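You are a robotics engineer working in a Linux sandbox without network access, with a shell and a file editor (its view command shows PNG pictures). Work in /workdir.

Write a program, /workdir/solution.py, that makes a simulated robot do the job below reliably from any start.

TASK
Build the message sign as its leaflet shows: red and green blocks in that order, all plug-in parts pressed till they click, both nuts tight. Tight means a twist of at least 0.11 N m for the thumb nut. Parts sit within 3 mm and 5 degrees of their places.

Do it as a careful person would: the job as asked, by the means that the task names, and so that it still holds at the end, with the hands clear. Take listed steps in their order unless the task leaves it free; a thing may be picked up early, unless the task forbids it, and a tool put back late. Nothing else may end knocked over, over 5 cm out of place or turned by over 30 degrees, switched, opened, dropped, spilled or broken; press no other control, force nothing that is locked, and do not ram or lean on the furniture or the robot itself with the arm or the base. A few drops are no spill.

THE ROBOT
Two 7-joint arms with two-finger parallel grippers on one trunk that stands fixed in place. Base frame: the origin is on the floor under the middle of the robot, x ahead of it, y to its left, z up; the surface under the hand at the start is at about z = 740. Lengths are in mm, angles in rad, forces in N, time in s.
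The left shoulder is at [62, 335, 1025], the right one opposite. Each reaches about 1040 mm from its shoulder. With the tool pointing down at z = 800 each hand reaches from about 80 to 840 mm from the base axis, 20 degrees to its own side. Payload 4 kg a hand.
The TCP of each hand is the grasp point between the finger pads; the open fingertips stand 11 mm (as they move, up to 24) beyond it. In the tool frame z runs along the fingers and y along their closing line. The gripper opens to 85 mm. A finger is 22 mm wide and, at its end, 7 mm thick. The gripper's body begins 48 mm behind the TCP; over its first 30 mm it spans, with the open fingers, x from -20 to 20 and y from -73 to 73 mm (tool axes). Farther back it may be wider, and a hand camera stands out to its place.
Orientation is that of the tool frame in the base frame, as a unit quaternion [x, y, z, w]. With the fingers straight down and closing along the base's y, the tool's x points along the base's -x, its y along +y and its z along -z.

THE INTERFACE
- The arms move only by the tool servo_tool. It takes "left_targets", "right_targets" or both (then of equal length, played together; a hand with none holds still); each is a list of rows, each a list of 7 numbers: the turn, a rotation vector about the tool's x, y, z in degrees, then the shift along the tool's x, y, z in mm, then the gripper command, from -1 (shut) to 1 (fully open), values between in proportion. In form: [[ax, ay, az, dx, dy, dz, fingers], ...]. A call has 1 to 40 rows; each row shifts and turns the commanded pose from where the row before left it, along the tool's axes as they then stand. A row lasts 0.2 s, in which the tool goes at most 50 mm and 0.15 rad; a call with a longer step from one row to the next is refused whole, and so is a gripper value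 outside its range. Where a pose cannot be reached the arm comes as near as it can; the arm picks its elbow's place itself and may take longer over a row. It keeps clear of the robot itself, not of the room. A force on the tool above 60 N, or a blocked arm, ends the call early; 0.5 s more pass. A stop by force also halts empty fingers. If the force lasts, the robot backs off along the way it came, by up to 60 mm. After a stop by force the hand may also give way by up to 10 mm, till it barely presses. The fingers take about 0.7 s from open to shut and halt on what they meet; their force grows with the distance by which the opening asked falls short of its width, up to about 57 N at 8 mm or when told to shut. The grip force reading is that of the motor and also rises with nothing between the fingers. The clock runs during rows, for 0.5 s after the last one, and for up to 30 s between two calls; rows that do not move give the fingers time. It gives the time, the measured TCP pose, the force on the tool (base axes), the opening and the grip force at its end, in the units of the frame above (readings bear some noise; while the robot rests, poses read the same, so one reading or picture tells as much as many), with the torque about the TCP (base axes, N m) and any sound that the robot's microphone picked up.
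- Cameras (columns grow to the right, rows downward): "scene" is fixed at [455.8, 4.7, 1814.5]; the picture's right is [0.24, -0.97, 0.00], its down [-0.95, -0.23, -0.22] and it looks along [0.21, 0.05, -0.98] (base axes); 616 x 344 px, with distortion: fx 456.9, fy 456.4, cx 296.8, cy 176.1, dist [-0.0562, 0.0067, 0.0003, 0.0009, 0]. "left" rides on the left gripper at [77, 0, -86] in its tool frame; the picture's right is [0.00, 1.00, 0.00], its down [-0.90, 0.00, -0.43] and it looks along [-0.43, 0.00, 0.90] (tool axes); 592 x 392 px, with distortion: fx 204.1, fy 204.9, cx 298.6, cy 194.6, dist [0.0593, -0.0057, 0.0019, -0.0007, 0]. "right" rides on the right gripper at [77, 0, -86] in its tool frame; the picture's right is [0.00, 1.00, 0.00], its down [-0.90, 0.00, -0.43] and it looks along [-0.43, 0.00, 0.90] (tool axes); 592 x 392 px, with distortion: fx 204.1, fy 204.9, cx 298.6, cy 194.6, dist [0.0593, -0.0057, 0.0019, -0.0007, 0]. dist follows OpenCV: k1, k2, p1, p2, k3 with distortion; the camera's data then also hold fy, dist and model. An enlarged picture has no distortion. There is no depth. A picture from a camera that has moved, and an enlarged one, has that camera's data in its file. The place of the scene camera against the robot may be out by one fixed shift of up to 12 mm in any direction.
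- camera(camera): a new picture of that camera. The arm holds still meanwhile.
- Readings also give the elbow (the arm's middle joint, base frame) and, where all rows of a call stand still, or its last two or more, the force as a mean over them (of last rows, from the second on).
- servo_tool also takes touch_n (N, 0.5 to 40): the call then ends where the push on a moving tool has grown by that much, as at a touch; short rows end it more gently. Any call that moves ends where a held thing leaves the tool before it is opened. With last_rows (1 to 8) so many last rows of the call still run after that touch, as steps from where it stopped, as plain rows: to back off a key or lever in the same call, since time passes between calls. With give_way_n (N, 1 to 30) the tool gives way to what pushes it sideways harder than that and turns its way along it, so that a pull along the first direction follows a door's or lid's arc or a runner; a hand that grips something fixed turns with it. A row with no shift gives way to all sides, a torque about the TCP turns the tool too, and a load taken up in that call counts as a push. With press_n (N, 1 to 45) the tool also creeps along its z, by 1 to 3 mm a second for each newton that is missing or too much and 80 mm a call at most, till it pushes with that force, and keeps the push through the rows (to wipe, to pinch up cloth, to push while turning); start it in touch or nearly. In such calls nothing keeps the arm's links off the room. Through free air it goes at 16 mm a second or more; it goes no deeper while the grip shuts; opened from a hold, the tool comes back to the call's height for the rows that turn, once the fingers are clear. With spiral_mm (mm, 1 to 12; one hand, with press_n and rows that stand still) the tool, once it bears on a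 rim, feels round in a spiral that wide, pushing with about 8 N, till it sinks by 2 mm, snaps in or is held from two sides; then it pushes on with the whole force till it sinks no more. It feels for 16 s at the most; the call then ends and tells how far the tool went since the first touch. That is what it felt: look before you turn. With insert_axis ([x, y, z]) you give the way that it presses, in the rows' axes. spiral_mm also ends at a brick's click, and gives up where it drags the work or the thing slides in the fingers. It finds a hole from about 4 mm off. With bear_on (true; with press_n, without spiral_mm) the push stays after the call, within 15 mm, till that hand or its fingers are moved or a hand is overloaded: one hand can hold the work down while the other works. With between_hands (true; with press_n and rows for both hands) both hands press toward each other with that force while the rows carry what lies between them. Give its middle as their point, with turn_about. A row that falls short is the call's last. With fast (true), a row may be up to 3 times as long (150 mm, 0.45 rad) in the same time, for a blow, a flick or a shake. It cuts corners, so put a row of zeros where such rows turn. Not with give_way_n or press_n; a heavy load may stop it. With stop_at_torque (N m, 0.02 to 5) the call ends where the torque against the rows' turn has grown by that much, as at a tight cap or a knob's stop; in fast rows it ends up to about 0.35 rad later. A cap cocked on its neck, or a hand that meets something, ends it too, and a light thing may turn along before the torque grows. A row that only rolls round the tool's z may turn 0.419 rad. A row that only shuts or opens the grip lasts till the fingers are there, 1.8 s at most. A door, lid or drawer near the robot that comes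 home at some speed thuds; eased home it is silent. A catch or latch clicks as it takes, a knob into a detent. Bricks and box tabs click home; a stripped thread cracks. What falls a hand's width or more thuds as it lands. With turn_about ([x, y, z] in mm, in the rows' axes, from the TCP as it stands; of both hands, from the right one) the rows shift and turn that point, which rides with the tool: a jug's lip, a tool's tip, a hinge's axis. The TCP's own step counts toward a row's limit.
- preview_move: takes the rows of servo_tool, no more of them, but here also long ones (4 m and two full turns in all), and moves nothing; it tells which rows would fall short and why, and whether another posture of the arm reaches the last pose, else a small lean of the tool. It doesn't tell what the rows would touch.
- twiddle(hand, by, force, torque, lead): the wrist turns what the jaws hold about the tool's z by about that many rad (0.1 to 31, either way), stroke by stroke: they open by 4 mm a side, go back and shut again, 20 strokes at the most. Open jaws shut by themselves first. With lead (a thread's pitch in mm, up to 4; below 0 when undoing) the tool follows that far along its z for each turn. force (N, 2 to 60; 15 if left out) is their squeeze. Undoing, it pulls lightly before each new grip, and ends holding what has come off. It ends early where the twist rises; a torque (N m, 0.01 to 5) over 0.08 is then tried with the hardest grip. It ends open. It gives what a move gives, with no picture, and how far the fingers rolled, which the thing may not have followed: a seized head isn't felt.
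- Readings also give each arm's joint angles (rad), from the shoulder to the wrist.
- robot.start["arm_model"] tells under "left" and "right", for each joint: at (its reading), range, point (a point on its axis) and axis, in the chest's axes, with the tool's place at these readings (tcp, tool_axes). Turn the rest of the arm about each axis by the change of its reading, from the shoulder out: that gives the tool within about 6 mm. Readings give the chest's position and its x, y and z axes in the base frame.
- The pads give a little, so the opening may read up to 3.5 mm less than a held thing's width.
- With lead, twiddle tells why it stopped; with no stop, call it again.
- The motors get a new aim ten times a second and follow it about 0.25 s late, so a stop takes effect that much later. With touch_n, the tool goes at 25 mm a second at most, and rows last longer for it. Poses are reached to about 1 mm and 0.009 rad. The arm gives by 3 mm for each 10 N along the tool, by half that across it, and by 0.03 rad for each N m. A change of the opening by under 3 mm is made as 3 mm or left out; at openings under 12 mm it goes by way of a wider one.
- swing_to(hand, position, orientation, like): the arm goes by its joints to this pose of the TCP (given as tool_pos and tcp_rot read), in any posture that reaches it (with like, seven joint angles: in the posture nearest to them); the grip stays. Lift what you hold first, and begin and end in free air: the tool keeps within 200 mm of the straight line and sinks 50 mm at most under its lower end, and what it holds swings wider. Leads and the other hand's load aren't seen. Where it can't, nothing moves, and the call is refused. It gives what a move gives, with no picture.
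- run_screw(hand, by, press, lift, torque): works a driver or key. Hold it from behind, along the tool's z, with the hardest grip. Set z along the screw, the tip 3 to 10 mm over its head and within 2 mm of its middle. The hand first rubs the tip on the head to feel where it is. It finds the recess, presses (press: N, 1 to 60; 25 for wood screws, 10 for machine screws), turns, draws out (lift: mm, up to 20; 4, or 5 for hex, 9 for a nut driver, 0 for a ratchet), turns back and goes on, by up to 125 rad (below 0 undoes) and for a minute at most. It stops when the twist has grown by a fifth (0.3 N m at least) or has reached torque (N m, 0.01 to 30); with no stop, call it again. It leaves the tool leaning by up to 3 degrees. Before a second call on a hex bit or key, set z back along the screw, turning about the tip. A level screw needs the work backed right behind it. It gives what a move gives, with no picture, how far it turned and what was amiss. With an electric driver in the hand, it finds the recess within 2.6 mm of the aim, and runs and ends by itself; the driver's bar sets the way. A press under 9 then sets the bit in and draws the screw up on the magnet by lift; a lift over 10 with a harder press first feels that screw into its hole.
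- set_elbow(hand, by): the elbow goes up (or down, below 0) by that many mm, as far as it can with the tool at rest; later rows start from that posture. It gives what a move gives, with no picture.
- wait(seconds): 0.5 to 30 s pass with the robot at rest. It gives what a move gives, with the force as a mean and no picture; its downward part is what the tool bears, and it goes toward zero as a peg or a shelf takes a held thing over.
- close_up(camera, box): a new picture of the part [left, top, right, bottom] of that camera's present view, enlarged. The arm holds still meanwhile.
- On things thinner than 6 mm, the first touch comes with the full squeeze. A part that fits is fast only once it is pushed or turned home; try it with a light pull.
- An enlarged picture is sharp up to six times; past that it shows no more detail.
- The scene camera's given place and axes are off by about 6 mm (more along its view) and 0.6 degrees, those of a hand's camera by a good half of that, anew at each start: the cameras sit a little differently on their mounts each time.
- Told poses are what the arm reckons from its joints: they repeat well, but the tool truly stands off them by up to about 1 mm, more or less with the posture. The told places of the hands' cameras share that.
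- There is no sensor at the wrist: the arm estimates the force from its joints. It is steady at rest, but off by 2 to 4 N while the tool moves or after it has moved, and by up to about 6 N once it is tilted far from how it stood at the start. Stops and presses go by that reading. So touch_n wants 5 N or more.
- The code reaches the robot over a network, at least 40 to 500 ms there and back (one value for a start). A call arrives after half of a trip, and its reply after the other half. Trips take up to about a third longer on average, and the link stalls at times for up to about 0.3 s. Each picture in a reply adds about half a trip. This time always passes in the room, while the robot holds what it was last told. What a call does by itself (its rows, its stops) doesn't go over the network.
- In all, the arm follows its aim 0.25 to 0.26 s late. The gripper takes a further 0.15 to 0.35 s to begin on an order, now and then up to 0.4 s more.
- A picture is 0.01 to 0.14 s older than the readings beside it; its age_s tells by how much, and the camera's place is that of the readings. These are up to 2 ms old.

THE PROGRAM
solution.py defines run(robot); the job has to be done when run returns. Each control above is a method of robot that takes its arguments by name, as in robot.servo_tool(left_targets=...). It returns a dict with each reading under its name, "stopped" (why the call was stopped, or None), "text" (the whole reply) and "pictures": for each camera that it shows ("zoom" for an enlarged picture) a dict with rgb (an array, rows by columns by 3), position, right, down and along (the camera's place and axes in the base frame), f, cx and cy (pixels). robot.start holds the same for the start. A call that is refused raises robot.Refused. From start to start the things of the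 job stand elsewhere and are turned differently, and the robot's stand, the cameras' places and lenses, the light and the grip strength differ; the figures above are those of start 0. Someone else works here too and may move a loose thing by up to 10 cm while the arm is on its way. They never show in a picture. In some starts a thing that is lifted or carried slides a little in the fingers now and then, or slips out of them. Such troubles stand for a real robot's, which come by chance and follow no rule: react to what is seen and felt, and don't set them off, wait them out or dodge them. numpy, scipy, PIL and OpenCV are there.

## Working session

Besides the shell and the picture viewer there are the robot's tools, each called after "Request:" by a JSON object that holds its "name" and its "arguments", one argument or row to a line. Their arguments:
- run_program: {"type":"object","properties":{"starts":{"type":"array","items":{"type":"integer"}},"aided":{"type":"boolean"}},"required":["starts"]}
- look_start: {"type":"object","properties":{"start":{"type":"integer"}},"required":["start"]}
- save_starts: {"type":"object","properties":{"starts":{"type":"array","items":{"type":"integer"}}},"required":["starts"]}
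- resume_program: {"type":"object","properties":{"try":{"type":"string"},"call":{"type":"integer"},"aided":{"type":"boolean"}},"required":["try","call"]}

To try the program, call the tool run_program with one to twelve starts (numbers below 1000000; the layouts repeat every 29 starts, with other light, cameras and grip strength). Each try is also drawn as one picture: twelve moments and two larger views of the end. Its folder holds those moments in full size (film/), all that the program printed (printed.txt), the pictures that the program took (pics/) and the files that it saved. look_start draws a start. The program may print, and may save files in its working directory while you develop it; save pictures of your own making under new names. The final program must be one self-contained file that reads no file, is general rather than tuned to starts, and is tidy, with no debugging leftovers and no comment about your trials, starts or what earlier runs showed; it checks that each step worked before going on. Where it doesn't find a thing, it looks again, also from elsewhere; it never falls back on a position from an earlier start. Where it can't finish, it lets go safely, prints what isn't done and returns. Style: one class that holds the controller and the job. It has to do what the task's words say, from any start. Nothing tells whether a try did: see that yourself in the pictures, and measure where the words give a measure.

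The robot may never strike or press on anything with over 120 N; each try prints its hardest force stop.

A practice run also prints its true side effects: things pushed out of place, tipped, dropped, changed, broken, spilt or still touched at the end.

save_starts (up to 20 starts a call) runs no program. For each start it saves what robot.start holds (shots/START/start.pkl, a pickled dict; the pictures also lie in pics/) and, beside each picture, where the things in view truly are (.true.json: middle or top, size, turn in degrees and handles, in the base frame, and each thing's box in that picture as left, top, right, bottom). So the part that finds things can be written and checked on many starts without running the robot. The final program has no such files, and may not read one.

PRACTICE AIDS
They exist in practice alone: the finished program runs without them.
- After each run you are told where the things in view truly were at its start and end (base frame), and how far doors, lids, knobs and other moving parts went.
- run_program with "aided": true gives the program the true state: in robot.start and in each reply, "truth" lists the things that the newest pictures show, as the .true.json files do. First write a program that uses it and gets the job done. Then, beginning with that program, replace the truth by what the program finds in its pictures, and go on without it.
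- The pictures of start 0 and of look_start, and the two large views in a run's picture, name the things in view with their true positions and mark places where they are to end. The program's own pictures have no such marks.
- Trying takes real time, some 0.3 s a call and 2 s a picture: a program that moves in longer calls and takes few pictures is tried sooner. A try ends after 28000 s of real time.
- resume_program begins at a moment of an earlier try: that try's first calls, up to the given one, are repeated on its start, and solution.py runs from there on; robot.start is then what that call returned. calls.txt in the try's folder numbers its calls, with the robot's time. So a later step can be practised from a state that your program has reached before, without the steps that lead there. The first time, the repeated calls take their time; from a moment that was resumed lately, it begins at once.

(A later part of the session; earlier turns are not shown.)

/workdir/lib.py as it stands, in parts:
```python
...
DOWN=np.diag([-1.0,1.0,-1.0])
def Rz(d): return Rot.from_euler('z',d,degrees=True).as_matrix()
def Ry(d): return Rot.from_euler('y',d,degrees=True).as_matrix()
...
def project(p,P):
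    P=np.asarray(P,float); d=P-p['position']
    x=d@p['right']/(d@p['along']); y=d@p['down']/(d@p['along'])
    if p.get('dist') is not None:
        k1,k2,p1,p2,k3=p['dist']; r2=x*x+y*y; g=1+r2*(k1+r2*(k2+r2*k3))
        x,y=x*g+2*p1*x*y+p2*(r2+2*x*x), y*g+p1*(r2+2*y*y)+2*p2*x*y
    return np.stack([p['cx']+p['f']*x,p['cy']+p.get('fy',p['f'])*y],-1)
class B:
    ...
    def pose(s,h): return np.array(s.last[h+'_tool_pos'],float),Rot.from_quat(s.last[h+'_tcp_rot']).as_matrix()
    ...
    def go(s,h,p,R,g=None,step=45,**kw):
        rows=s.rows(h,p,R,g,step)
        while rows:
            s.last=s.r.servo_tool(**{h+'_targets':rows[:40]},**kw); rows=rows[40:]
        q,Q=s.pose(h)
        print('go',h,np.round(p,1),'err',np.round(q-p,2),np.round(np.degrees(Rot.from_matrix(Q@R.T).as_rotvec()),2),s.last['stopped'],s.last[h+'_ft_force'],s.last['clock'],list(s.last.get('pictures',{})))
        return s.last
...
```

View /workdir/tmp/a.png

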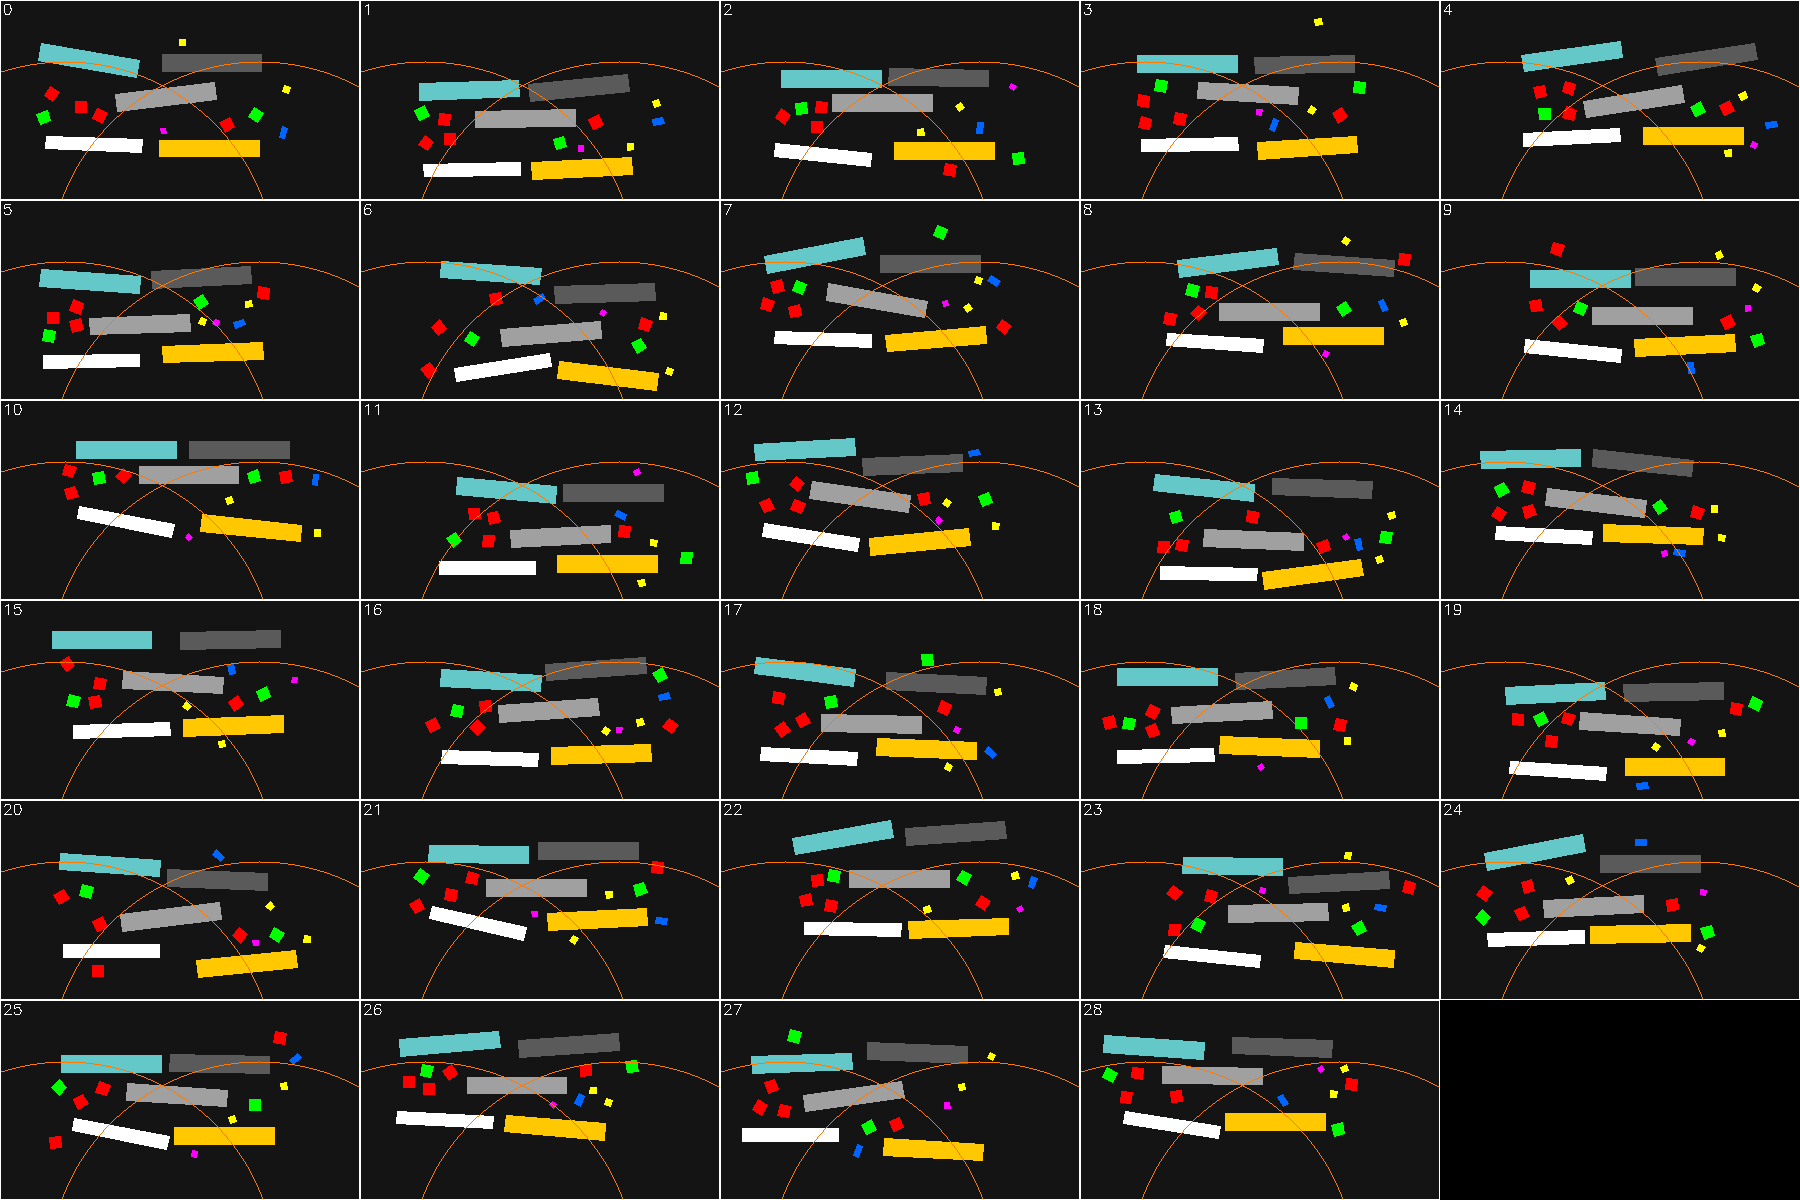

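```bash
cd /workdir; cat > lib2.py <<'E'
class C(B):
    def rows(s,h,p,R,g=None,step=45,astep=0.14):
        p0,R0=s.cmd[h]
        if g is None: g=s.grip[h]
        s.grip[h]=g
        rv=Rot.from_matrix(R0.T@R).as_rotvec(); p=np.array(p,float)
        n=max(1,int(np.ceil(max(np.linalg.norm(p-p0)/step,np.linalg.norm(rv)/astep))))
        out=[];Rc=R0
        for i in range(n):
            out.append([*np.degrees(rv/n),*(Rc.T@(p-p0)/n),g]); Rc=Rc@Rot.from_rotvec(rv/n).as_matrix()
        s.cmd[h]=(p,R)
        return [[float(v) for v in r] for r in out]
    def zoom(s,cam,P,rad,name=None):
        p,R=s.pose(cam)
        pic=dict(position=p+R@[77,0,-86.],right=R@[0,1,0.],down=R@[-0.902,0,-0.4312],along=R@[-0.4312,0,0.902],f=204.1,fy=204.9,cx=298.6,cy=194.6,dist=[0.0593,-0.0057,0.0019,-0.0007,0])
        c=project(pic,P); r=pic['f']*rad/((np.array(P)-pic['position'])@pic['along'])
        box=[max(0,c[0]-r*1.5),max(0,c[1]-r),min(592,c[0]+r*1.5),min(392,c[1]+r)]
        z=s.r.close_up(camera=cam,box=[int(b) for b in box])
        return z['pictures']['zoom']
    def grip_to(s,h,w):
        s.grip[h]=float(np.clip(w/42.5-1,-1,1))
        s.last=s.r.servo_tool(**{h+'_targets':[[0,0,0,0,0,0,s.grip[h]]]})
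        print('grip',w,s.last[h+'_finger_gap'],s.last[h+'_grasp_force'],s.last['clock'],s.last[h+'_ft_force'])
E
cat > ex3.py <<'E'
def run(robot):
    b=C(robot)
    h='left'
    def look(h,P,rad,d=170,yaw=0,pitch=0,dirn=(-0.30,0,0.954)):
        R=Rz(yaw)@Ry(pitch)@DOWN
        P=np.array(P,float)
        p=P-d*(R@np.array(dirn))-R@np.array([77,0,-86.])
        b.go(h,p,R); print(b.last[h+'_joint angles'])
        return b.zoom(h,P,rad)
    b.go('right',[450,-400,1065],DOWN)
    P=[600,216,754]
    for yaw,d,pitch in((0,170,0),(-90,170,0),(-180,170,0),(-180,330,0),(-90,330,0),(0,330,0),(60,170,0),(0,200,-25),(-90,200,-25),(-180,200,-25)):
        look(h,P,35,d=d,yaw=yaw+0.01,pitch=pitch)
    b.go(h,[600,130,830],Rz(-90)@DOWN)
    print('small steps')
    p=np.array([600,130,830.]); R=Rz(-90)@DOWN
    for ax in range(3):
        for k in (0.3,0.3,0.3,0.3,-0.3,-0.3,-0.3,-0.3):
            p=p.copy(); p[ax]+=k; b.go(h,p,R)
    for k in (0.15,0.15,0.15,0.15,-0.15,-0.15,-0.15,-0.15):
        R=Rz(k)@R; b.go(h,p,R); z=robot.camera(camera=h)['pictures'][h]; print(np.degrees(np.arctan2(z['right'][1],z['right'][0])),z['position'])
    print('touch')
    R=DOWN
    for w in (85,60,44,38,22,15,0):
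        b.go(h,[580,110,800],R); b.grip_to(h,w); b.go(h,[580,110,772],R)
        b.go(h,[580,110,745],R,step=1.5,touch_n=5); print(b.last['text'] if w==85 else '', b.pose(h)[0]); 
        b.last=robot.wait(seconds=0.5); print(b.pose(h)[0],b.last[h+'_ft_force'])
        b.cmd[h]=(b.pose(h)[0],R)
    b.go(h,[580,110,850],R)
E
cat lib.py lib2.py ex3.py > solution.py
```

```text
(no output)
```

Request:
{"name": "run_program", "arguments": {
  "starts": [0]
}}

```text
start 0: the program ran to its end; ended at 142 s after 98 calls; force stops 0; side effects: none; picture: runs/006_start0/film.png
truly, at the start (base frame, mm): sign back plate middle [665.0, -13.0, 764.0], turned -83.0 degrees; driver board middle [503.0, 236.0, 758.0], turned -92.0 degrees; sign surround middle [488.0, -163.0, 752.0], turned -90.0 degrees; sign window middle [791.0, 254.0, 755.0], turned -100.0 degrees; sign bezel middle [784.0, -171.0, 756.0], turned -90.0 degrees; green dot matrix block middle [595.0, 409.0, 747.0], turned 109.0 degrees; red dot matrix block middle [676.0, 381.0, 747.0], turned -37.0 degrees; red dot matrix block middle [570.0, -224.0, 747.0], turned -148.0 degrees; green dot matrix block middle [603.0, -322.0, 747.0], turned -35.0 degrees; red dot matrix block middle [600.0, 216.0, 747.0], turned -115.0 degrees; red dot matrix block middle [631.0, 282.0, 747.0], turned -91.0 degrees; controller card middle [543.0, -418.0, 747.0], turned 74.0 degrees; buzzer middle [548.0, -4.0, 748.0], turned 95.0 degrees; thumb nut middle [854.0, -69.0, 747.0], turned 180.0 degrees; thumb nut middle [692.0, -428.0, 747.0], turned -108.0 degrees; parts rest middle [503.0, 236.0, 747.0], turned -92.0 degrees
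truly, at the end (base frame, mm): sign back plate middle [665.0, -13.0, 764.0], turned -83.0 degrees; driver board middle [503.0, 236.0, 758.0], turned -92.0 degrees; sign surround middle [488.0, -163.0, 752.0], turned -90.0 degrees; sign window middle [791.0, 254.0, 755.0], turned -100.0 degrees; sign bezel middle [784.0, -171.0, 756.0], turned -90.0 degrees; green dot matrix block middle [595.0, 409.0, 747.0], turned 109.0 degrees; red dot matrix block middle [676.0, 381.0, 747.0], turned -37.0 degrees; red dot matrix block middle [570.0, -224.0, 747.0], turned -148.0 degrees; green dot matrix block middle [603.0, -322.0, 747.0], turned -35.0 degrees; red dot matrix block middle [600.0, 216.0, 747.0], turned -115.0 degrees; red dot matrix block middle [631.0, 282.0, 747.0], turned -91.0 degrees; controller card middle [543.0, -418.0, 747.0], turned 74.0 degrees; buzzer middle [548.0, -4.0, 748.0], turned 95.0 degrees; thumb nut middle [854.0, -69.0, 747.0], turned 180.0 degrees; thumb nut middle [692.0, -428.0, 747.0], turned -108.0 degrees; parts rest middle [503.0, 236.0, 747.0], turned -92.0 degrees
on the tool changed by as much as was asked; the commanded pose now lies on the row's line, as far along as the tool got [-0.7, -0.8, 1.7] 108.5 []
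 [590.8 100.9 762.3]
[590.9 100.8 762.3] [-0.1, -1.3, 1.2]
go left [580 110 800] err [4.7 3.2 0. ] [  0.     0.   -26.24] None [-0.8, -0.8, -0.7] 111.1 []
grip 38 38.4 0.1 112.5 [-0.6, -0.9, 0.0]
go left [580 110 772] err [ 5.2  3.4 -0.7] [  0.     0.   -26.13] None [-1.1, -0.7, 1.3] 113.6 []
go left [580 110 745] err [ 4.9  3.1 17.9] [  0.     0.   -26.13] stopped in row 9 (left hand): the force on the tool changed by as much as was asked; the commanded pose now lies on the row's line, as far along as the tool got [-0.1, -0.8, 0.6] 116.4 []
 [584.9 113.1 762.9]
[585.1 113.1 762.9] [0.2, -1.2, 0.5]
go left [580 110 800] err [-1.3  2.4 -0.1] [  0.    -0.23 -26.24] None [-0.5, -1.9, -0.1] 118.8 []
grip 22 22.4 0.0 120.3 [-0.6, -1.6, -0.3]
go left [580 110 772] err [-0.6  2.7  0.2] [  0.    -0.12 -26.13] None [-0.6, -0.6, 0.2] 121.5 []
go left [580 110 745] err [-1.5  2.6 19.3] [  0.     0.   -26.13] stopped in row 9 (left hand): the force on the tool changed by as much as was asked; the commanded pose now lies on the row's line, as far along as the tool got [0.5, -0.8, 0.7] 124.0 []
 [578.5 112.6 764.3]
[578.7 112.5 764.3] [0.9, -1.1, 0.2]
go left [580 110 800] err [-0.7 -0.4  0.3] [  0.    -0.12 -26.24] None [-0.9, -0.4, -0.9] 126.5 []
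grip 15 15.1 0.0 128.0 [-1.0, -0.5, -1.1]
go left [580 110 772] err [-1.1  0.  -0.3] [  0.    -0.12 -26.13] None [-0.8, -0.3, 0.7] 129.0 []
go left [580 110 745] err [-1.  -0.4 19.5] [  0.     0.   -26.13] stopped in row 9 (left hand): the force on the tool changed by as much as was asked; the commanded pose now lies on the row's line, as far along as the tool got [-0.5, -0.4, 0.7] 131.7 []
 [579.  109.6 764.5]
[579.2 109.5 764.5] [0.0, -0.7, 0.2]
go left [580 110 800] err [-0.7  0.5  0.8] [  0.    -0.12 -26.13] None [-0.1, -0.9, -0.5] 134.2 []
grip 0 0.0 41.3 136.1 [0.7, -0.9, 0.2]
go left [580 110 772] err [ 0.   0.3 -0.3] [  0.     0.   -26.13] None [0.0, -0.5, -0.4] 137.2 []
go left [580 110 745] err [ 0.4 -0.2 19. ] [  0.    -0.12 -26.13] stopped in row 7 (left hand): the force on the tool changed by as much as was asked; the commanded pose now lies on the row's line, as far along as the tool got [-0.3, -0.4, 0.5] 139.5 []
 [580.4 109.8 764. ]
[580.4 109.7 764. ] [-0.2, -0.5, 0.4]
go left [580 110 850] err [0.  0.3 0.3] [  0.    -0.23 -26.13] None [-0.3, -1.1, -0.9] 142.3 []
```

```bash
cd /workdir; cut -c1-210 runs/006_start0/printed.txt | head -112
```

```text
go right [ 450 -400 1065] err [0.  0.  0.8] [ 0.11 -0.11  0.  ] None [0.5, 1.3, 2.2] 2.4 []
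go left [626.  216.  830.2] err [-0.1  -0.1   0.72] [-0.11 -0.11 -0.01] None [-0.5, -0.2, -1.0] 5.4 []
[0.52, 0.894, 0.637, 1.321, -0.55, 1.1, -2.958]
go left [600.  190.  830.2] err [-0.1   0.2   0.02] [-0.    0.16 -0.01] None [-0.9, -0.2, -0.2] 10.1 []
[0.396, 0.801, 0.262, 1.391, -0.225, 0.981, -1.655]
go left [574.  216.  830.2] err [-0.3   0.3   0.32] [0.11 0.   0.1 ] None [-0.6, -2.5, 0.2] 14.0 []
[0.131, 0.742, -0.143, 1.513, 0.126, 0.895, -0.318]
go left [622.  216.  982.8] err [-0.4  -0.4   0.58] [ 0.   -0.11 -0.01] None [-1.0, -0.9, -1.6] 16.2 []
[0.127, 0.686, -0.147, 1.079, 0.094, 1.382, -0.26]
go left [600.  238.  982.8] err [-0.6  -0.6  -0.12] [0.08 0.24 0.15] None [-0.5, -1.0, 0.3] 20.1 []
[0.276, 0.618, 0.199, 1.203, -0.115, 1.337, -1.66]
go left [578.  216.  982.8] err [-0.3   0.   -0.02] [ 0.11  0.11 -0.01] None [-0.8, -0.6, -0.2] 23.9 []
[0.586, 0.627, 0.677, 1.293, -0.386, 1.353, -3.063]
go left [613.  238.5 830.2] err [-16.2   -9.02  64.72] [  0.     0.   -26.07] None [0.1, -1.2, -0.1] 27.0 []
[0.752, 1.461, 2.039, 1.389, -1.539, 2.049, -3.063]
go left [571.1 216.  856.2] err [-22.72  11.31  65.63] [  0.09  -0.36 -26.02] None [-1.2, -1.5, -0.1] 30.2 []
[0.998, 1.194, 1.89, 2.012, -1.536, 1.658, -1.63]
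go left [600.  244.9 856.2] err [-12.49  -2.98  65.53] [ -0.15  -0.08 -26.03] None [-1.0, -1.6, 0.7] 34.2 []
[0.426, 0.979, 1.107, 1.215, -1.072, 1.794, -0.538]
go left [628.9 216.  856.2] err [-28.68 -13.31  65.33] [-2.300e-01  2.000e-02 -2.613e+01] None [0.8, 0.1, 1.0] 38.1 []
[0.457, 1.119, 0.777, 0.592, -0.506, 1.977, 0.438]
go left [600 130 830] err [-62.8   8.9  66. ] [  0.08   0.08 -26.09] None [-0.5, -0.4, -0.8] 41.9 []
small steps
go left [600.3 130.  830. ] err [-63.9   8.3  65.9] [ -0.08   0.08 -26.09] None [0.1, -0.5, 0.1] 43.0 []
go left [600.6 130.  830. ] err [-62.7   7.9  65.7] [ -0.08   0.08 -26.09] None [-1.0, 0.0, -1.1] 44.1 []
go left [600.9 130.  830. ] err [-63.    7.8  65.7] [ -0.08   0.08 -26.09] None [-1.0, -0.1, -1.2] 45.2 []
go left [601.2 130.  830. ] err [-63.3   7.8  65.7] [ -0.08   0.08 -26.09] None [-0.7, -0.2, -1.3] 46.2 []
go left [600.9 130.  830. ] err [-63.    7.8  65.7] [ -0.08   0.08 -26.09] None [-0.8, -0.1, -1.2] 47.3 []
go left [600.6 130.  830. ] err [-62.7   7.8  65.7] [ -0.08   0.08 -26.09] None [-1.0, -0.1, -1.2] 48.4 []
go left [600.3 130.  830. ] err [-63.8   8.4  65.7] [ -0.08   0.08 -26.09] None [-0.2, -0.2, -0.6] 49.5 []
go left [600. 130. 830.] err [-63.1   8.3  65.5] [ -0.08   0.08 -26.09] None [0.2, -0.4, -0.5] 50.6 []
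go left [600.  130.3 830. ] err [-63.1   8.   65.6] [ -0.08   0.08 -26.09] None [0.4, -0.4, -0.7] 51.7 []
go left [600.  130.6 830. ] err [-63.1   7.7  65.6] [ -0.08   0.08 -26.09] None [0.3, -0.5, -0.6] 52.8 []
go left [600.  130.9 830. ] err [-63.4   8.3  65.4] [ -0.08   0.08 -26.09] None [0.3, -0.1, -0.6] 53.9 []
go left [600.  131.2 830. ] err [-63.3   7.8  65.5] [ -0.08   0.08 -26.09] None [0.3, -0.1, -0.6] 55.0 []
go left [600.  130.9 830. ] err [-63.4   8.1  65.5] [ -0.08   0.08 -26.09] None [0.1, -0.2, -0.9] 56.0 []
go left [600.  130.6 830. ] err [-63.4   8.4  65.5] [ -0.08   0.08 -26.09] None [0.2, 0.0, -0.8] 57.2 []
go left [600.  130.3 830. ] err [-63.1   7.8  65.4] [ -0.08   0.08 -26.09] None [-0.6, -0.4, -0.7] 58.2 []
go left [600. 130. 830.] err [-63.1   8.3  65.4] [ -0.08   0.08 -26.09] None [-0.6, -0.5, -0.6] 59.3 []
go left [600.  130.  830.3] err [-63.1   8.3  65.1] [ -0.08   0.08 -26.09] None [-0.4, -0.3, -0.6] 60.4 []
go left [600.  130.  830.6] err [-63.1   8.3  64.8] [ -0.08   0.08 -26.09] None [-0.6, -0.3, -0.9] 61.5 []
go left [600.  130.  830.9] err [-63.    8.3  65.7] [ -0.08   0.08 -26.09] None [-0.9, -0.4, -0.7] 62.5 []
go left [600.  130.  831.2] err [-63.    8.3  65.3] [ -0.08   0.08 -26.09] None [-0.6, -0.4, -0.6] 63.6 []
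go left [600.  130.  830.9] err [-63.    8.3  65.6] [ -0.08   0.08 -26.09] None [-0.5, -0.5, -0.7] 64.7 []
go left [600.  130.  830.6] err [-63.    8.3  65.9] [ -0.08   0.08 -26.09] None [-0.6, -0.4, -0.7] 65.8 []
go left [600.  130.  830.3] err [-63.1   8.3  65.1] [ -0.08   0.08 -26.09] None [-0.9, -0.2, -0.8] 66.9 []
go left [600. 130. 830.] err [-63.1   8.3  65.5] [ -0.08   0.08 -26.09] None [-0.6, -0.2, -0.7] 68.0 []
go left [600. 130. 830.] err [-63.1   8.3  65.5] [ -0.08   0.08 -26.24] None [-0.6, -0.2, -0.7] 69.1 []
-26.144783741728457 [570.9 206.9 981.2]
go left [600. 130. 830.] err [-63.1   8.3  65.4] [ -0.08   0.08 -26.39] None [-0.6, -0.1, -0.5] 71.0 []
-26.144783741728457 [570.9 206.9 981.2]
go left [600. 130. 830.] err [-63.1   8.2  65.5] [ -0.08   0.08 -26.03] None [-0.9, -0.8, -0.3] 72.7 []
-25.63232815178787 [570.2 207.3 981.1]
go left [600. 130. 830.] err [-63.1   8.3  65.5] [ -0.08   0.08 -26.18] None [-1.1, -1.0, -0.5] 74.3 []
-25.63232815178787 [570.2 207.3 981.1]
go left [600. 130. 830.] err [-63.1   8.3  65.5] [ -0.08   0.08 -26.03] None [-1.1, -0.8, -0.4] 76.1 []
-25.639972719614917 [570.2 207.3 981.1]
go left [600. 130. 830.] err [-63.1   8.2  65.5] [ -0.08   0.08 -25.88] None [-1.0, -0.7, -0.6] 77.7 []
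-25.63232815178787 [570.2 207.3 981.1]
go left [600. 130. 830.] err [-63.1   8.3  65.4] [ -0.08   0.08 -26.3 ] None [-0.3, -0.3, -0.4] 79.4 []
-26.124303393655193 [570.9 206.7 981.3]
go left [600. 130. 830.] err [-63.1   8.3  65.5] [ -0.08   0.08 -26.15] None [-0.2, -0.5, -0.6] 81.0 []
-26.124303393655193 [570.9 206.7 981.2]
touch
go left [580 110 800] err [-70.5  18.9  65.3] [  0.12   0.12 -26.01] None [0.3, -0.9, 0.3] 84.8 []
grip 85 85.1 0.2 85.9 [0.4, -0.8, 0.6]
go left [580 110 772] err [-69.9  19.6  65.6] [  0.12   0.12 -26.13] None [0.3, -1.6, -0.1] 87.1 []
go left [580 110 745] err [-70.   19.5  65.6] [  0.12   0.12 -26.24] None [0.7, 0.7, 0.6] 91.6 []
clock: 91.6
left_tool_pos: [510.0, 129.5, 810.6]
left_tcp_rot: [0.227, 0.974, 0.001, -0.001]
left_ft_force: [0.7, 0.7, 0.6]
left_torque: [-0.03, 0.1, 0.03]
left_finger_gap: 85.1
left_grasp_force: 0.0
left_joint angles: [1.122, 1.166, 1.417, 1.689, -1.178, 1.382, -2.187]
left_elbow: [239.1, -16.0, 1184.0]
right_tool_pos: [450.0, -400.1, 1065.4]
right_tcp_rot: [0.0, 1.0, 0.0, 0.0]
right_ft_force: [0.6, 0.4, 1.4]
right_torque: [0.01, 0.06, 0.05]
right_finger_gap: 85.1
right_grasp_force: 0.1
right_joint angles: [-0.838, 0.325, -0.901, 1.536, 0.257, 1.405, 3.061]
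right_elbow: [140.9, -431.9, 1424.9]
left joints allow a turn about the tool's z of: [6.283, -0.873]
chest position: [-0.1, -0.1, 1024.9]
chest axes: [[1.0, 0.0, 0.0], [0.0, 1.0, 0.0], [0.0, 0.0, 1.0]] [510.  129.5 810.6]
[510.  129.4 810.7] [0.5, 0.8, 0.5]
go left [580 110 800] err [-16.3 -29.2  -0.6] [  0.35   0.35 -26.24] None [-1.3, -0.5, 0.0] 94.3 []
grip 60 60.5 0.0 96.1 [-1.6, -0.1, -0.1]
go left [580 110 772] err [-15.9 -28.5   0. ] [  0.     0.23 -26.24] None [-0.4, -0.9, 0.1] 97.2 []
go left [580 110 745] err [-15.3 -29.   14.2] [  0.     0.23 -26.24] stopped in row 12 (left hand): the force on the tool changed by as much as was asked; the commanded pose now lies on the row's line, as far a
 [564.7  81.  759.2]
[564.8  80.9 759.2] [-0.7, -0.6, 1.1]
go left [580 110 800] err [10.4 -9.3  0.4] [  0.     0.23 -26.24] None [-0.8, -0.9, -0.5] 103.1 []
grip 44 44.5 0.0 104.6 [-0.8, -0.9, -0.6]
go left [580 110 772] err [10.5 -9.4 -0.7] [  0.12   0.12 -26.24] None [-0.2, 0.1, 0.9] 105.7 []
go left [580 110 745] err [10.8 -9.1 17.3] [  0.     0.23 -26.24] stopped in row 10 (left hand): the force on the tool changed by as much as was asked; the commanded pose now lies on the row's line, as far alon
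 [590.8 100.9 762.3]
[590.9 100.8 762.3] [-0.1, -1.3, 1.2]
go left [580 110 800] err [4.7 3.2 0. ] [  0.     0.   -26.24] None [-0.8, -0.8, -0.7] 111.1 []
grip 38 38.4 0.1 112.5 [-0.6, -0.9, 0.0]
go left [580 110 772] err [ 5.2  3.4 -0.7] [  0.     0.   -26.13] None [-1.1, -0.7, 1.3] 113.6 []
go left [580 110 745] err [ 4.9  3.1 17.9] [  0.     0.   -26.13] stopped in row 9 (left hand): the force on the tool changed by as much as was asked; the commanded pose now lies on the row's line, as far along
 [584.9 113.1 762.9]
[585.1 113.1 762.9] [0.2, -1.2, 0.5]
go left [580 110 800] err [-1.3  2.4 -0.1] [  0.    -0.23 -26.24] None [-0.5, -1.9, -0.1] 118.8 []
grip 22 22.4 0.0 120.3 [-0.6, -1.6, -0.3]
go left [580 110 772] err [-0.6  2.7  0.2] [  0.    -0.12 -26.13] None [-0.6, -0.6, 0.2] 121.5 []
go left [580 110 745] err [-1.5  2.6 19.3] [  0.     0.   -26.13] stopped in row 9 (left hand): the force on the tool changed by as much as was asked; the commanded pose now lies on the row's line, as far along
 [578.5 112.6 764.3]
```

```bash
cd /workdir; cat > dev.py <<'E'
import numpy as np, cv2, json, glob, os
from scipy.spatial.transform import Rotation as Rot
from scipy.optimize import least_squares
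def load(path):
    p=json.load(open(path.replace('.png','.json')))
    for k in ('position','right','down','along','dist'):
        if k in p: p[k]=np.array(p[k],float)
    p['rgb']=cv2.imread(path)[:,:,::-1].copy(); p['path']=path
    return p
class Cam:
    def __init__(s,p,fix=np.zeros(6)):
        s.p=p; R=np.stack([p['right'],p['down'],p['along']],1); u,_,v=np.linalg.svd(R); s.R0=u@v
        s.set(fix); s.rgb=p['rgb']
    def set(s,fix):
        s.R=s.R0@Rot.from_rotvec(np.radians(fix[3:6])).as_matrix(); s.c=s.p['position']+s.R0@fix[:3]; return s
    def proj(s,P):
        p=s.p; d=(np.asarray(P,float)-s.c)@s.R; x=d[...,0]/d[...,2]; y=d[...,1]/d[...,2]
        if p.get('dist') is not None:
            k1,k2,p1,p2,k3=p['dist']; r2=x*x+y*y; g=1+r2*(k1+r2*(k2+r2*k3))
            x,y=x*g+2*p1*x*y+p2*(r2+2*x*x), y*g+p1*(r2+2*y*y)+2*p2*x*y
        return np.stack([p['cx']+p['f']*x,p['cy']+p.get('fy',p['f'])*y],-1)
    def ortho(s,c,yaw,w,h,res):
        a=np.radians(yaw);u=np.array([np.cos(a),np.sin(a),0]);v=np.array([-np.sin(a),np.cos(a),0])
        X=np.arange(-w/2,w/2+1e-6,res);Y=np.arange(h/2,-h/2-1e-6,-res)
        P=np.array(c,float)+X[None,:,None]*u+Y[:,None,None]*v
        m=s.proj(P).astype(np.float32)
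        return cv2.remap(s.rgb,m[...,0],m[...,1],cv2.INTER_CUBIC),P
E
python3 - <<'E'
from dev import *
fs=sorted(glob.glob('runs/006_start0/pics/*zoom.png'))[:7]
obs=[]
for f in fs:
    c=Cam(load(f)); im,P=c.ortho([600,216,754],-115,60,60,0.1)
    r=im[...,0].astype(float)-im[...,1]
    n,l,st,ce=cv2.connectedComponentsWithStats((r>0.5*np.percentile(r,95)).astype(np.uint8))
    ok=[i for i in range(1,n) if 700<st[i,4]<2000]
    q=np.stack([ce[ok,0]*0.1-30,30-ce[ok,1]*0.1],1)
    m=q.mean(0); ij=np.round((q-m)/4.65+3.5)-3.5
    a=np.radians(-115);u=np.array([np.cos(a),np.sin(a),0]);v=np.array([-np.sin(a),np.cos(a),0])
    W=np.array([600,216,754])+q[:,:1]*u+q[:,1:]*v
    print(f,len(ok),W.mean(0).round(2),np.polyfit(ij[:,0],q[:,0],1),np.sqrt(np.median(st[ok,4])/np.pi)*0.1)
    obs.append((c,c.proj(W),ij))
def res(x):
    out=[]
    for c,px,ij in obs:
        c.set(x[:6]);a=np.radians(x[9]);u=np.array([np.cos(a),np.sin(a),0]);v=np.array([-np.sin(a),np.cos(a),0])
        out.append((c.proj(x[6:9]+x[10]*(ij[:,:1]*u+ij[:,1:]*v))-px).ravel())
    return np.concatenate(out+[x[:3]/3,x[3:6]/0.3])
r=least_squares(res,[0,0,0,0,0,0,600,216,754,-115,4.65]); print(r.x.round(3)); 
k=0
for c,px,ij in obs:
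    e=r.fun[k:k+px.size].reshape(-1,2);k+=px.size;print(e.mean(0).round(2),e.std(0).round(2),c.p['f'])
E
```

```text
runs/006_start0/pics/004_zoom.png 64 [600.76 216.28 754.  ] [ 4.65387954 -0.57884903] 1.9388759000592506
runs/006_start0/pics/006_zoom.png 64 [600.7  214.86 754.  ] [4.66170069 0.7349528 ] 1.9219745651706455
runs/006_start0/pics/009_zoom.png 64 [599.52 214.79 754.  ] [4.64628054 1.30297658] 1.9215604803731712
runs/006_start0/pics/012_zoom.png 64 [599.15 215.59 754.  ] [4.65601739 0.73346681] 1.9136758452111247
runs/006_start0/pics/014_zoom.png 64 [600.12 214.32 754.  ] [4.66992796 1.47249837] 1.9190740952726288
runs/006_start0/pics/017_zoom.png 64 [600.8  215.42 754.  ] [4.65884927 0.18969496] 1.919903248085251
runs/006_start0/pics/019_zoom.png 64 [600.83 216.1  754.  ] [ 4.66951239 -0.44393324] 1.9285878305271955
[-1.45300e+00 -3.23700e+00  7.25500e+00  1.00000e-01  1.65000e-01
  7.55000e-01  6.00082e+02  2.15461e+02  7.47723e+02 -1.16194e+02
  4.62100e+00]
[-0.83 -0.37] [0.24 0.18] 950.9
[0.41 0.16] [0.3  0.17] 950.9
[0.   0.34] [0.32 0.22] 950.9
[ 0.34 -0.05] [0.17 0.2 ] 1833.6
[-0.43 -1.1 ] [0.2  0.24] 1833.6
[-0.2   1.25] [0.2  0.27] 1833.6
[ 0.7  -0.23] [0.1  0.21] 1323.0
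```

```bash
cd /workdir; cat > core.py <<'E'
import numpy as np
import cv2
from scipy.optimize import least_squares
from scipy.spatial.transform import Rotation

HANDS = ("left", "right")
DOWN = np.diag([-1.0, 1.0, -1.0])
UP = np.array([0.0, 0.0, 1.0])
TABLE = 740.0


def turn(vector):
    return Rotation.from_rotvec(np.radians(np.asarray(vector, float))).as_matrix()


def turn_of(matrix):
    return np.degrees(Rotation.from_matrix(matrix).as_rotvec())


def frame(position, axes=np.eye(3)):
    pose = np.eye(4)
    pose[:3, :3], pose[:3, 3] = axes, position
    return pose


def level(x, y, z, yaw=0.0):
    return frame((x, y, z), turn((0, 0, yaw)))


def apply(pose, points):
    return np.asarray(points, float) @ pose[:3, :3].T + pose[:3, 3]


def shifted(pose, by):
    return frame(pose[:3, 3] + by, pose[:3, :3])


def yaw_of(pose):
    return float(np.degrees(np.arctan2(pose[1, 0], pose[0, 0])))


def wrap(angle, period=360.0):
    return (angle + period / 2) % period - period / 2


def tool_pose(position, yaw, lean=(0.0, 0.0)):
    return frame(position, turn((lean[0], lean[1], 0)) @ turn((0, 0, yaw)) @ DOWN)


def yaw_and_lean(pose):
    back = -pose[:3, 2]
    axis = np.cross(UP, back)
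    lean = axis * np.degrees(np.arctan2(np.linalg.norm(axis), back[2])) / max(np.linalg.norm(axis), 1e-12)
    return yaw_of(turn(-lean) @ pose[:3, :3] @ DOWN), lean[:2]


def tip_depth(opening):
    return -32.85 + np.sqrt(57.15 ** 2 - (opening / 2 - 6.5) ** 2)


def project(view, points):
    seen = (np.asarray(points, float) - view["pose"][:3, 3]) @ view["pose"][:3, :3]
    depth = np.maximum(seen[..., 2], 1e-3)
    x, y = seen[..., 0] / depth, seen[..., 1] / depth
    if view.get("dist") is not None:
        k1, k2, p1, p2, k3 = view["dist"]
        r2 = np.minimum(x * x + y * y, 6.0)
        gain = 1 + r2 * (k1 + r2 * (k2 + r2 * k3))
        x, y = (x * gain + 2 * p1 * x * y + p2 * (r2 + 2 * x * x),
                y * gain + p1 * (r2 + 2 * y * y) + 2 * p2 * x * y)
    return np.stack([view["cx"] + view["f"] * x, view["cy"] + view.get("fy", view["f"]) * y], -1)


def told_pose(picture):
    u, _, v = np.linalg.svd(np.stack([picture["right"], picture["down"], picture["along"]], 1))
    return frame(picture["position"], u @ v)


class Job:
    def __init__(self, robot):
        self.robot = robot
        self.now = robot.start
        self.aim = {hand: self.measured(hand) for hand in HANDS}
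        self.fingers = {hand: 1.0 for hand in HANDS}
        self.lens, self.mount, self.fix, self.shoulder = {}, {}, {}, {}
        for hand in HANDS:
            picture = robot.start["pictures"][hand]
            self.lens[hand] = {key: picture.get(key) for key in ("f", "fy", "cx", "cy", "dist")}
            self.lens[hand]["size"] = picture["rgb"].shape[1::-1]
            self.mount[hand] = np.linalg.inv(self.aim[hand]) @ told_pose(picture)
            self.fix[hand] = np.eye(4)
            arm = robot.start["arm_model"][hand]
            shoulder, elbow, wrist = np.array(arm["point"])[[1, 3, 5]]
            self.shoulder[hand] = shoulder + robot.start["chest position"]
            self.arm_length = np.linalg.norm(elbow - shoulder) + np.linalg.norm(wrist - elbow)
            self.hand_length = np.linalg.norm(arm["tcp"] - wrist)

    def measured(self, hand):
        return frame(self.now[hand + "_tool_pos"], Rotation.from_quat(self.now[hand + "_tcp_rot"]).as_matrix())

    def to_wrist(self, hand, pose):
        return pose[:3, 3] - self.hand_length * pose[:3, 2] - self.shoulder[hand]

    def bearing(self, hand, pose):
        x, y, _ = self.to_wrist(hand, pose)
        return np.degrees(np.arctan2(y, x))

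    def winding(self, hand, pose):
        return wrap(180 + self.bearing(hand, pose) - yaw_and_lean(pose)[0])

    def slack(self, hand, pose):
        return self.arm_length - np.linalg.norm(self.to_wrist(hand, pose))

    def reaches(self, hand, pose, margin=12.0):
        return self.slack(hand, pose) >= margin and abs(self.winding(hand, pose)) <= 155

    def rows_to(self, hand, start, goal, step, roll=None):
        (yaw0, lean0), (yaw1, lean1) = yaw_and_lean(start), yaw_and_lean(goal)
        swing = wrap(yaw1 - yaw0)
        if roll is not None:
            swing += 360 * np.round((roll - swing) / 360)
        shift = goal[:3, 3] - start[:3, 3]
        count = int(max(np.linalg.norm(shift) / step, (abs(swing) + np.linalg.norm(lean1 - lean0)) / 8.0)) + 1
        rows, last = [], start
        for share in np.arange(1, count + 1) / count:
            pose = tool_pose(start[:3, 3] + share * shift, yaw0 + share * swing, lean0 + share * (lean1 - lean0))
            change = np.linalg.inv(last) @ pose
            rows.append([*map(float, turn_of(change[:3, :3])), *map(float, change[:3, 3]), self.fingers[hand]])
            last = pose
        return rows

    def move(self, hand, *goals, step=45.0, **options):
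        rows, last = [], self.aim[hand]
        wound = np.degrees(self.now[hand + "_joint angles"][6])
        for goal in goals:
            roll = None
            if abs(wrap(yaw_and_lean(goal)[0] - yaw_and_lean(last)[0])) > 12 or np.linalg.norm(goal[:3, 3] - last[:3, 3]) > 150:
                roll = wound - self.winding(hand, goal) + self.bearing(hand, goal) - self.bearing(hand, last)
                wound = self.winding(hand, goal)
            rows += self.rows_to(hand, last, goal, step, roll)
            last = goal
        for first in range(0, len(rows), 40):
            self.now = self.robot.servo_tool(**{hand + "_targets": rows[first:first + 40]}, **options)
            if self.now["stopped"]:
                break
        self.aim[hand] = last
        off = np.linalg.inv(last) @ self.measured(hand)
        if self.now["stopped"] or np.linalg.norm(off[:3, 3]) > 4 or np.linalg.norm(turn_of(off[:3, :3])) > 1.5:
            print('SHORT', hand, self.now['stopped'], off[:3,3].round(1), turn_of(off[:3,:3]).round(1))
            self.aim[hand] = self.measured(hand)
            return False
        return True

    def grip(self, hand, opening):
        self.fingers[hand] = float(np.clip(opening / 42.5 - 1, -1, 1))
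        self.now = self.robot.servo_tool(**{hand + "_targets": [[0, 0, 0, 0, 0, 0, self.fingers[hand]]]})
        return self.now[hand + "_finger_gap"]

    def shoot(self, hand, points=None, box=None):
        width, height = self.lens[hand]["size"]
        if points is not None:
            pixels = project(dict(self.lens[hand], pose=self.measured(hand) @ self.mount[hand] @ self.fix[hand]), points)
            box = [*pixels.min(0), *pixels.max(0)]
        if box is None:
            picture = self.robot.camera(camera=hand)["pictures"][hand]
        else:
            box = np.clip(box, 0, [width, height] * 2)
            picture = self.robot.close_up(camera=hand, box=[int(round(side)) for side in box])["pictures"]["zoom"]
        told = told_pose(picture)
        return dict(picture, told=told, pose=told @ self.fix[hand], tool=told @ np.linalg.inv(self.mount[hand]))

    def viewpoint(self, hand, point, distance, yaw, lean=(0, 0), tilt=0.0):
        pose = tool_pose((0, 0, 0), yaw, lean)
        sight = pose[:3, :3] @ turn((0, -tilt, 0)) @ UP
        return shifted(pose, np.asarray(point, float) - distance * sight - (pose @ self.mount[hand])[:3, 3])


def around(point, half):
    return np.asarray(point, float) + [[half * i, half * j, 0] for i in (-1, 1) for j in (-1, 1)]
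E
cat > ex4.py <<'E'
def run(robot):
    j=Job(robot)
    def st(h): print(h,j.measured(h)[:3,3],j.now[h+'_joint angles'],j.now[h+'_elbow'],round(j.winding(h,j.aim[h])),j.now['clock'])
    j.move('right',tool_pose([350,-560,1000],90)); st('right')
    h='left'
    def look(h,P,half,d,yaw,lean=(0,0),tilt=0,tag=''):
        g=j.viewpoint(h,P,d,yaw,lean,tilt)
        if not j.reaches(h,g): print('no reach',tag,j.slack(h,g),j.winding(h,g)); return
        j.move(h,g); st(h); print('PIC',tag); return j.shoot(h,around(P,half))
    P=[600,216,754]
    for yaw,d,lean,tilt in((-90,180,(0,0),0),(180,180,(0,0),0),(90,180,(0,0),0),(90,200,(0,0),32),(-90,200,(0,0),32),(-90,330,(0,0),0),(90,330,(0,0),0),(90,330,(0,0),32),(-90,330,(0,0),32),(-90,220,(-25,0),10),(90,220,(25,0),10)):
        look(h,P,30,d,yaw,lean,tilt,'cal')
    for y in (-140,-70,0,70,140): look(h,apply(level(503,236,762,88),[y,0,0]),42,190,180,tag='board')
    for y in (160,70,0): look(h,apply(level(665,-13,746,97),[y,0,0]),42,220,-90,tag='plate')
    look(h,apply(level(665,-13,766,97),[160,0,0]),35,200,-90,(0,0),35,tag='stud')
    look(h,apply(level(665,-13,766,97),[160,0,0]),35,200,-90,(0,-30),15,tag='stud')
    # settle statistics
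    g=tool_pose([600,130,830],-90); j.move(h,g)
    def err(g):
        m=j.measured(h); return np.r_[m[:3,3]-g[:3,3],turn_of(m[:3,:3]@g[:3,:3].T)]
    rng=np.random.default_rng(0)
    for name,f in (('up6',lambda g:[shifted(g,[0,0,6])]),('diag3',lambda g:[level(0,0,0)@frame(g[:3,3]+[3,3,3],turn([1,1,1.5])@g[:3,:3])]),('diag3hold',lambda g:[frame(g[:3,3]+[3,3,3],turn([1,1,1.5])@g[:3,:3])]*3)):
        E=[]
        for k in range(10):
            gk=shifted(g,rng.uniform(-.6,.6,3)); j.move(h,*f(gk),gk); E.append(err(gk))
        print(name,np.mean(E,0).round(2),np.std(E,0).round(2))
    E=[]
    for k in range(10):
        gk=shifted(g,rng.uniform(-.6,.6,3)); j.move(h,shifted(gk,[0,0,20])); j.move(h,gk,step=3); E.append(err(gk))
    print('slowdown',np.mean(E,0).round(2),np.std(E,0).round(2))
    # pick a block and show it to the right camera
    j.grip(h,50)
    g=tool_pose([600,215.5,747+tip_depth(38)],-115)
    j.move(h,shifted(g,[0,0,60])); j.shoot(h); j.move(h,g); print(j.grip(h,0),j.now['text']); j.shoot(h); 
    j.move(h,shifted(g,[0,0,60])); j.shoot(h,around(j.measured(h)[:3,3]-[0,0,16],30))
    j.move(h,tool_pose([560,30,950],-90,(-70,0))); st(h)
    C=apply(j.measured(h),[0,0,25])
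    for lean in ((70,0),):
        g=j.viewpoint('right',C,200,90,lean,10); j.move('right',g); st('right'); j.shoot('right',C+np.array([[30,0,30],[-30,0,-30]]))
    j.move(h,tool_pose([560,30,950],-90,(0,0))); C=apply(j.measured(h),[0,0,23])
    g=j.viewpoint('right',C,200,90,(70,0),15); j.move('right',g); st('right')
    for yaw in (-90,-180,-270,-315):
        j.move(h,tool_pose([560,30,950],yaw,(0,0))); j.shoot('right',C+np.array([[30,0,25],[-30,0,-25]]))
E
cat core.py ex4.py > solution.py
```

```text
(no output)
```

Request:
{"name": "run_program", "arguments": {
  "starts": [0]
}}

```text
start 0: the program ran to its end; ended at 188 s after 113 calls; force stops 0; side effects: sign block is still touched; picture: runs/007_start0/film.png
truly, at the start (base frame, mm): sign back plate middle [665.0, -13.0, 764.0], turned -83.0 degrees; driver board middle [503.0, 236.0, 758.0], turned -92.0 degrees; sign surround middle [488.0, -163.0, 752.0], turned -90.0 degrees; sign window middle [791.0, 254.0, 755.0], turned -100.0 degrees; sign bezel middle [784.0, -171.0, 756.0], turned -90.0 degrees; green dot matrix block middle [595.0, 409.0, 747.0], turned 109.0 degrees; red dot matrix block middle [676.0, 381.0, 747.0], turned -37.0 degrees; red dot matrix block middle [570.0, -224.0, 747.0], turned -148.0 degrees; green dot matrix block middle [603.0, -322.0, 747.0], turned -35.0 degrees; red dot matrix block middle [600.0, 216.0, 747.0], turned -115.0 degrees; red dot matrix block middle [631.0, 282.0, 747.0], turned -91.0 degrees; controller card middle [543.0, -418.0, 747.0], turned 74.0 degrees; buzzer middle [548.0, -4.0, 748.0], turned 95.0 degrees; thumb nut middle [854.0, -69.0, 747.0], turned 180.0 degrees; thumb nut middle [692.0, -428.0, 747.0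], turned -108.0 degrees; parts rest middle [503.0, 236.0, 747.0], turned -92.0 degrees
truly, at the end (base frame, mm): sign back plate middle [665.0, -13.0, 764.0], turned -83.0 degrees; driver board middle [503.0, 236.0, 758.0], turned -92.0 degrees; sign surround middle [488.0, -163.0, 752.0], turned -90.0 degrees; sign window middle [791.0, 254.0, 755.0], turned -100.0 degrees; sign bezel middle [784.0, -171.0, 756.0], turned -90.0 degrees; green dot matrix block middle [595.0, 409.0, 747.0], turned 109.0 degrees; red dot matrix block middle [676.0, 381.0, 747.0], turned -37.0 degrees; red dot matrix block middle [570.0, -224.0, 747.0], turned -148.0 degrees; green dot matrix block middle [603.0, -322.0, 747.0], turned -35.0 degrees; red dot matrix block middle [560.0, 29.0, 927.0], turned 45.0 degrees; red dot matrix block middle [631.0, 282.0, 747.0], turned -91.0 degrees; controller card middle [543.0, -418.0, 747.0], turned 74.0 degrees; buzzer middle [548.0, -4.0, 748.0], turned 95.0 degrees; thumb nut middle [854.0, -69.0, 747.0], turned 180.0 degrees; thumb nut middle [692.0, -428.0, 747.0], turned -108.0 degrees; parts rest middle [503.0, 236.0, 747.0], turned -92.0 degrees
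rd
left [426.1 235.3 866.1] [0.15, 0.417, -0.126, 1.998, 0.07, 0.726, -0.318] [229.0, 310.1, 1410.1] -15 59.0
PIC board
left [428.5 305.3 866.2] [-0.028, 0.401, -0.115, 2.026, 0.059, 0.716, -0.12] [224.0, 339.9, 1412.0] -5 60.8
PIC board
left [430.8 375.9 866.4] [-0.208, 0.408, -0.099, 2.012, 0.052, 0.723, 0.079] [221.9, 370.0, 1410.8] 6 62.9
PIC board
left [645.3  69.6 880.3] [0.527, 0.939, 0.29, 0.92, -0.244, 1.312, -1.864] [356.9, 162.9, 1272.0] -114 66.7
PIC plate
left [656.4 -20.7 881.2] [0.595, 1.117, 0.291, 0.52, -0.262, 1.524, -2.021] [377.0, 122.0, 1208.0] -121 68.9
PIC plate
no reach plate -20.96055574332172 -125.11655499248599
left [645.1 182.8 845.8] [0.374, 0.876, 0.276, 1.173, -0.243, 1.122, -1.655] [364.2, 217.0, 1293.0] -104 71.6
PIC stud
left [591.8 120.7 860.3] [0.906, 0.646, 0.599, 1.895, -0.503, 0.236, -1.599] [223.2, 132.1, 1359.1] -120 74.1
PIC stud
up6 [ 0.1   0.17  1.11 -0.32 -0.02 -0.  ] [0.15 0.28 0.27 0.04 0.03 0.  ]
diag3 [ 0.29 -0.23  0.68 -0.12 -0.04  0.16] [0.27 0.4  0.52 0.15 0.09 0.16]
diag3hold [ 0.34 -0.37  0.92 -0.1   0.02  0.05] [0.23 0.15 0.39 0.06 0.09 0.05]
slowdown [ 0.4  -0.59 -1.25 -0.1   0.02  0.09] [0.16 0.29 0.81 0.03 0.07 0.02]
38.1 clock: 162.6
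left_tool_pos: [600.1, 215.2, 767.5]
left_tcp_rot: [0.843, 0.537, -0.001, 0.0]
left_ft_force: [0.4, -0.2, 0.1]
left_mean force: [0.56, -0.1, 0.21]
left_torque: [0.02, 0.08, 0.04]
left_finger_gap: 38.1
left_grasp_force: 55.7
left_joint angles: [0.297, 0.88, 0.159, 1.454, -0.169, 0.822, -1.211]
left_elbow: [371.8, 240.0, 1292.2]
right_tool_pos: [382.2, -407.3, 1021.1]
right_tcp_rot: [-0.505, 0.863, 0.001, 0.003]
right_ft_force: [0.0, 0.2, 0.0]
right_mean force: [0.12, 0.08, 0.06]
right_torque: [-0.02, -0.11, 0.02]
right_finger_gap: 85.1
right_grasp_force: 0.0
right_joint angles: [-0.967, 1.204, -2.232, 1.831, 0.983, 2.047, 3.061]
right_elbow: [268.7, -660.8, 1180.1]
left joints allow a turn about the tool's z of: [5.061, -2.443]
chest position: [-0.1, -0.1, 1024.9]
chest axes: [[1.0, 0.0, 0.0], [0.0, 1.0, 0.0], [0.0, 0.0, 1.0]]
left [560.4  29.9 947.8] [-0.258, 0.899, -0.45, 1.655, -1.136, 1.005, -0.77] [375.0, 419.1, 1288.9] -92 168.3
SHORT right None [  63.2  106.2 -178.3] [ 6.2 41.2 17. ]
right [ 453.8 -273.1 1018.2] [-0.611, 1.569, -2.548, 1.714, 1.168, 2.054, 3.061] [394.9, -585.1, 1029.0] 95 170.3
SHORT right None [  35.7   98.5 -190.4] [ 5.7 37.6 15.7]
right [ 461.2 -254.1 1015.4] [-0.562, 1.623, -2.599, 1.728, 1.215, 2.047, 3.06] [406.1, -568.9, 1006.0] 95 175.4
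```

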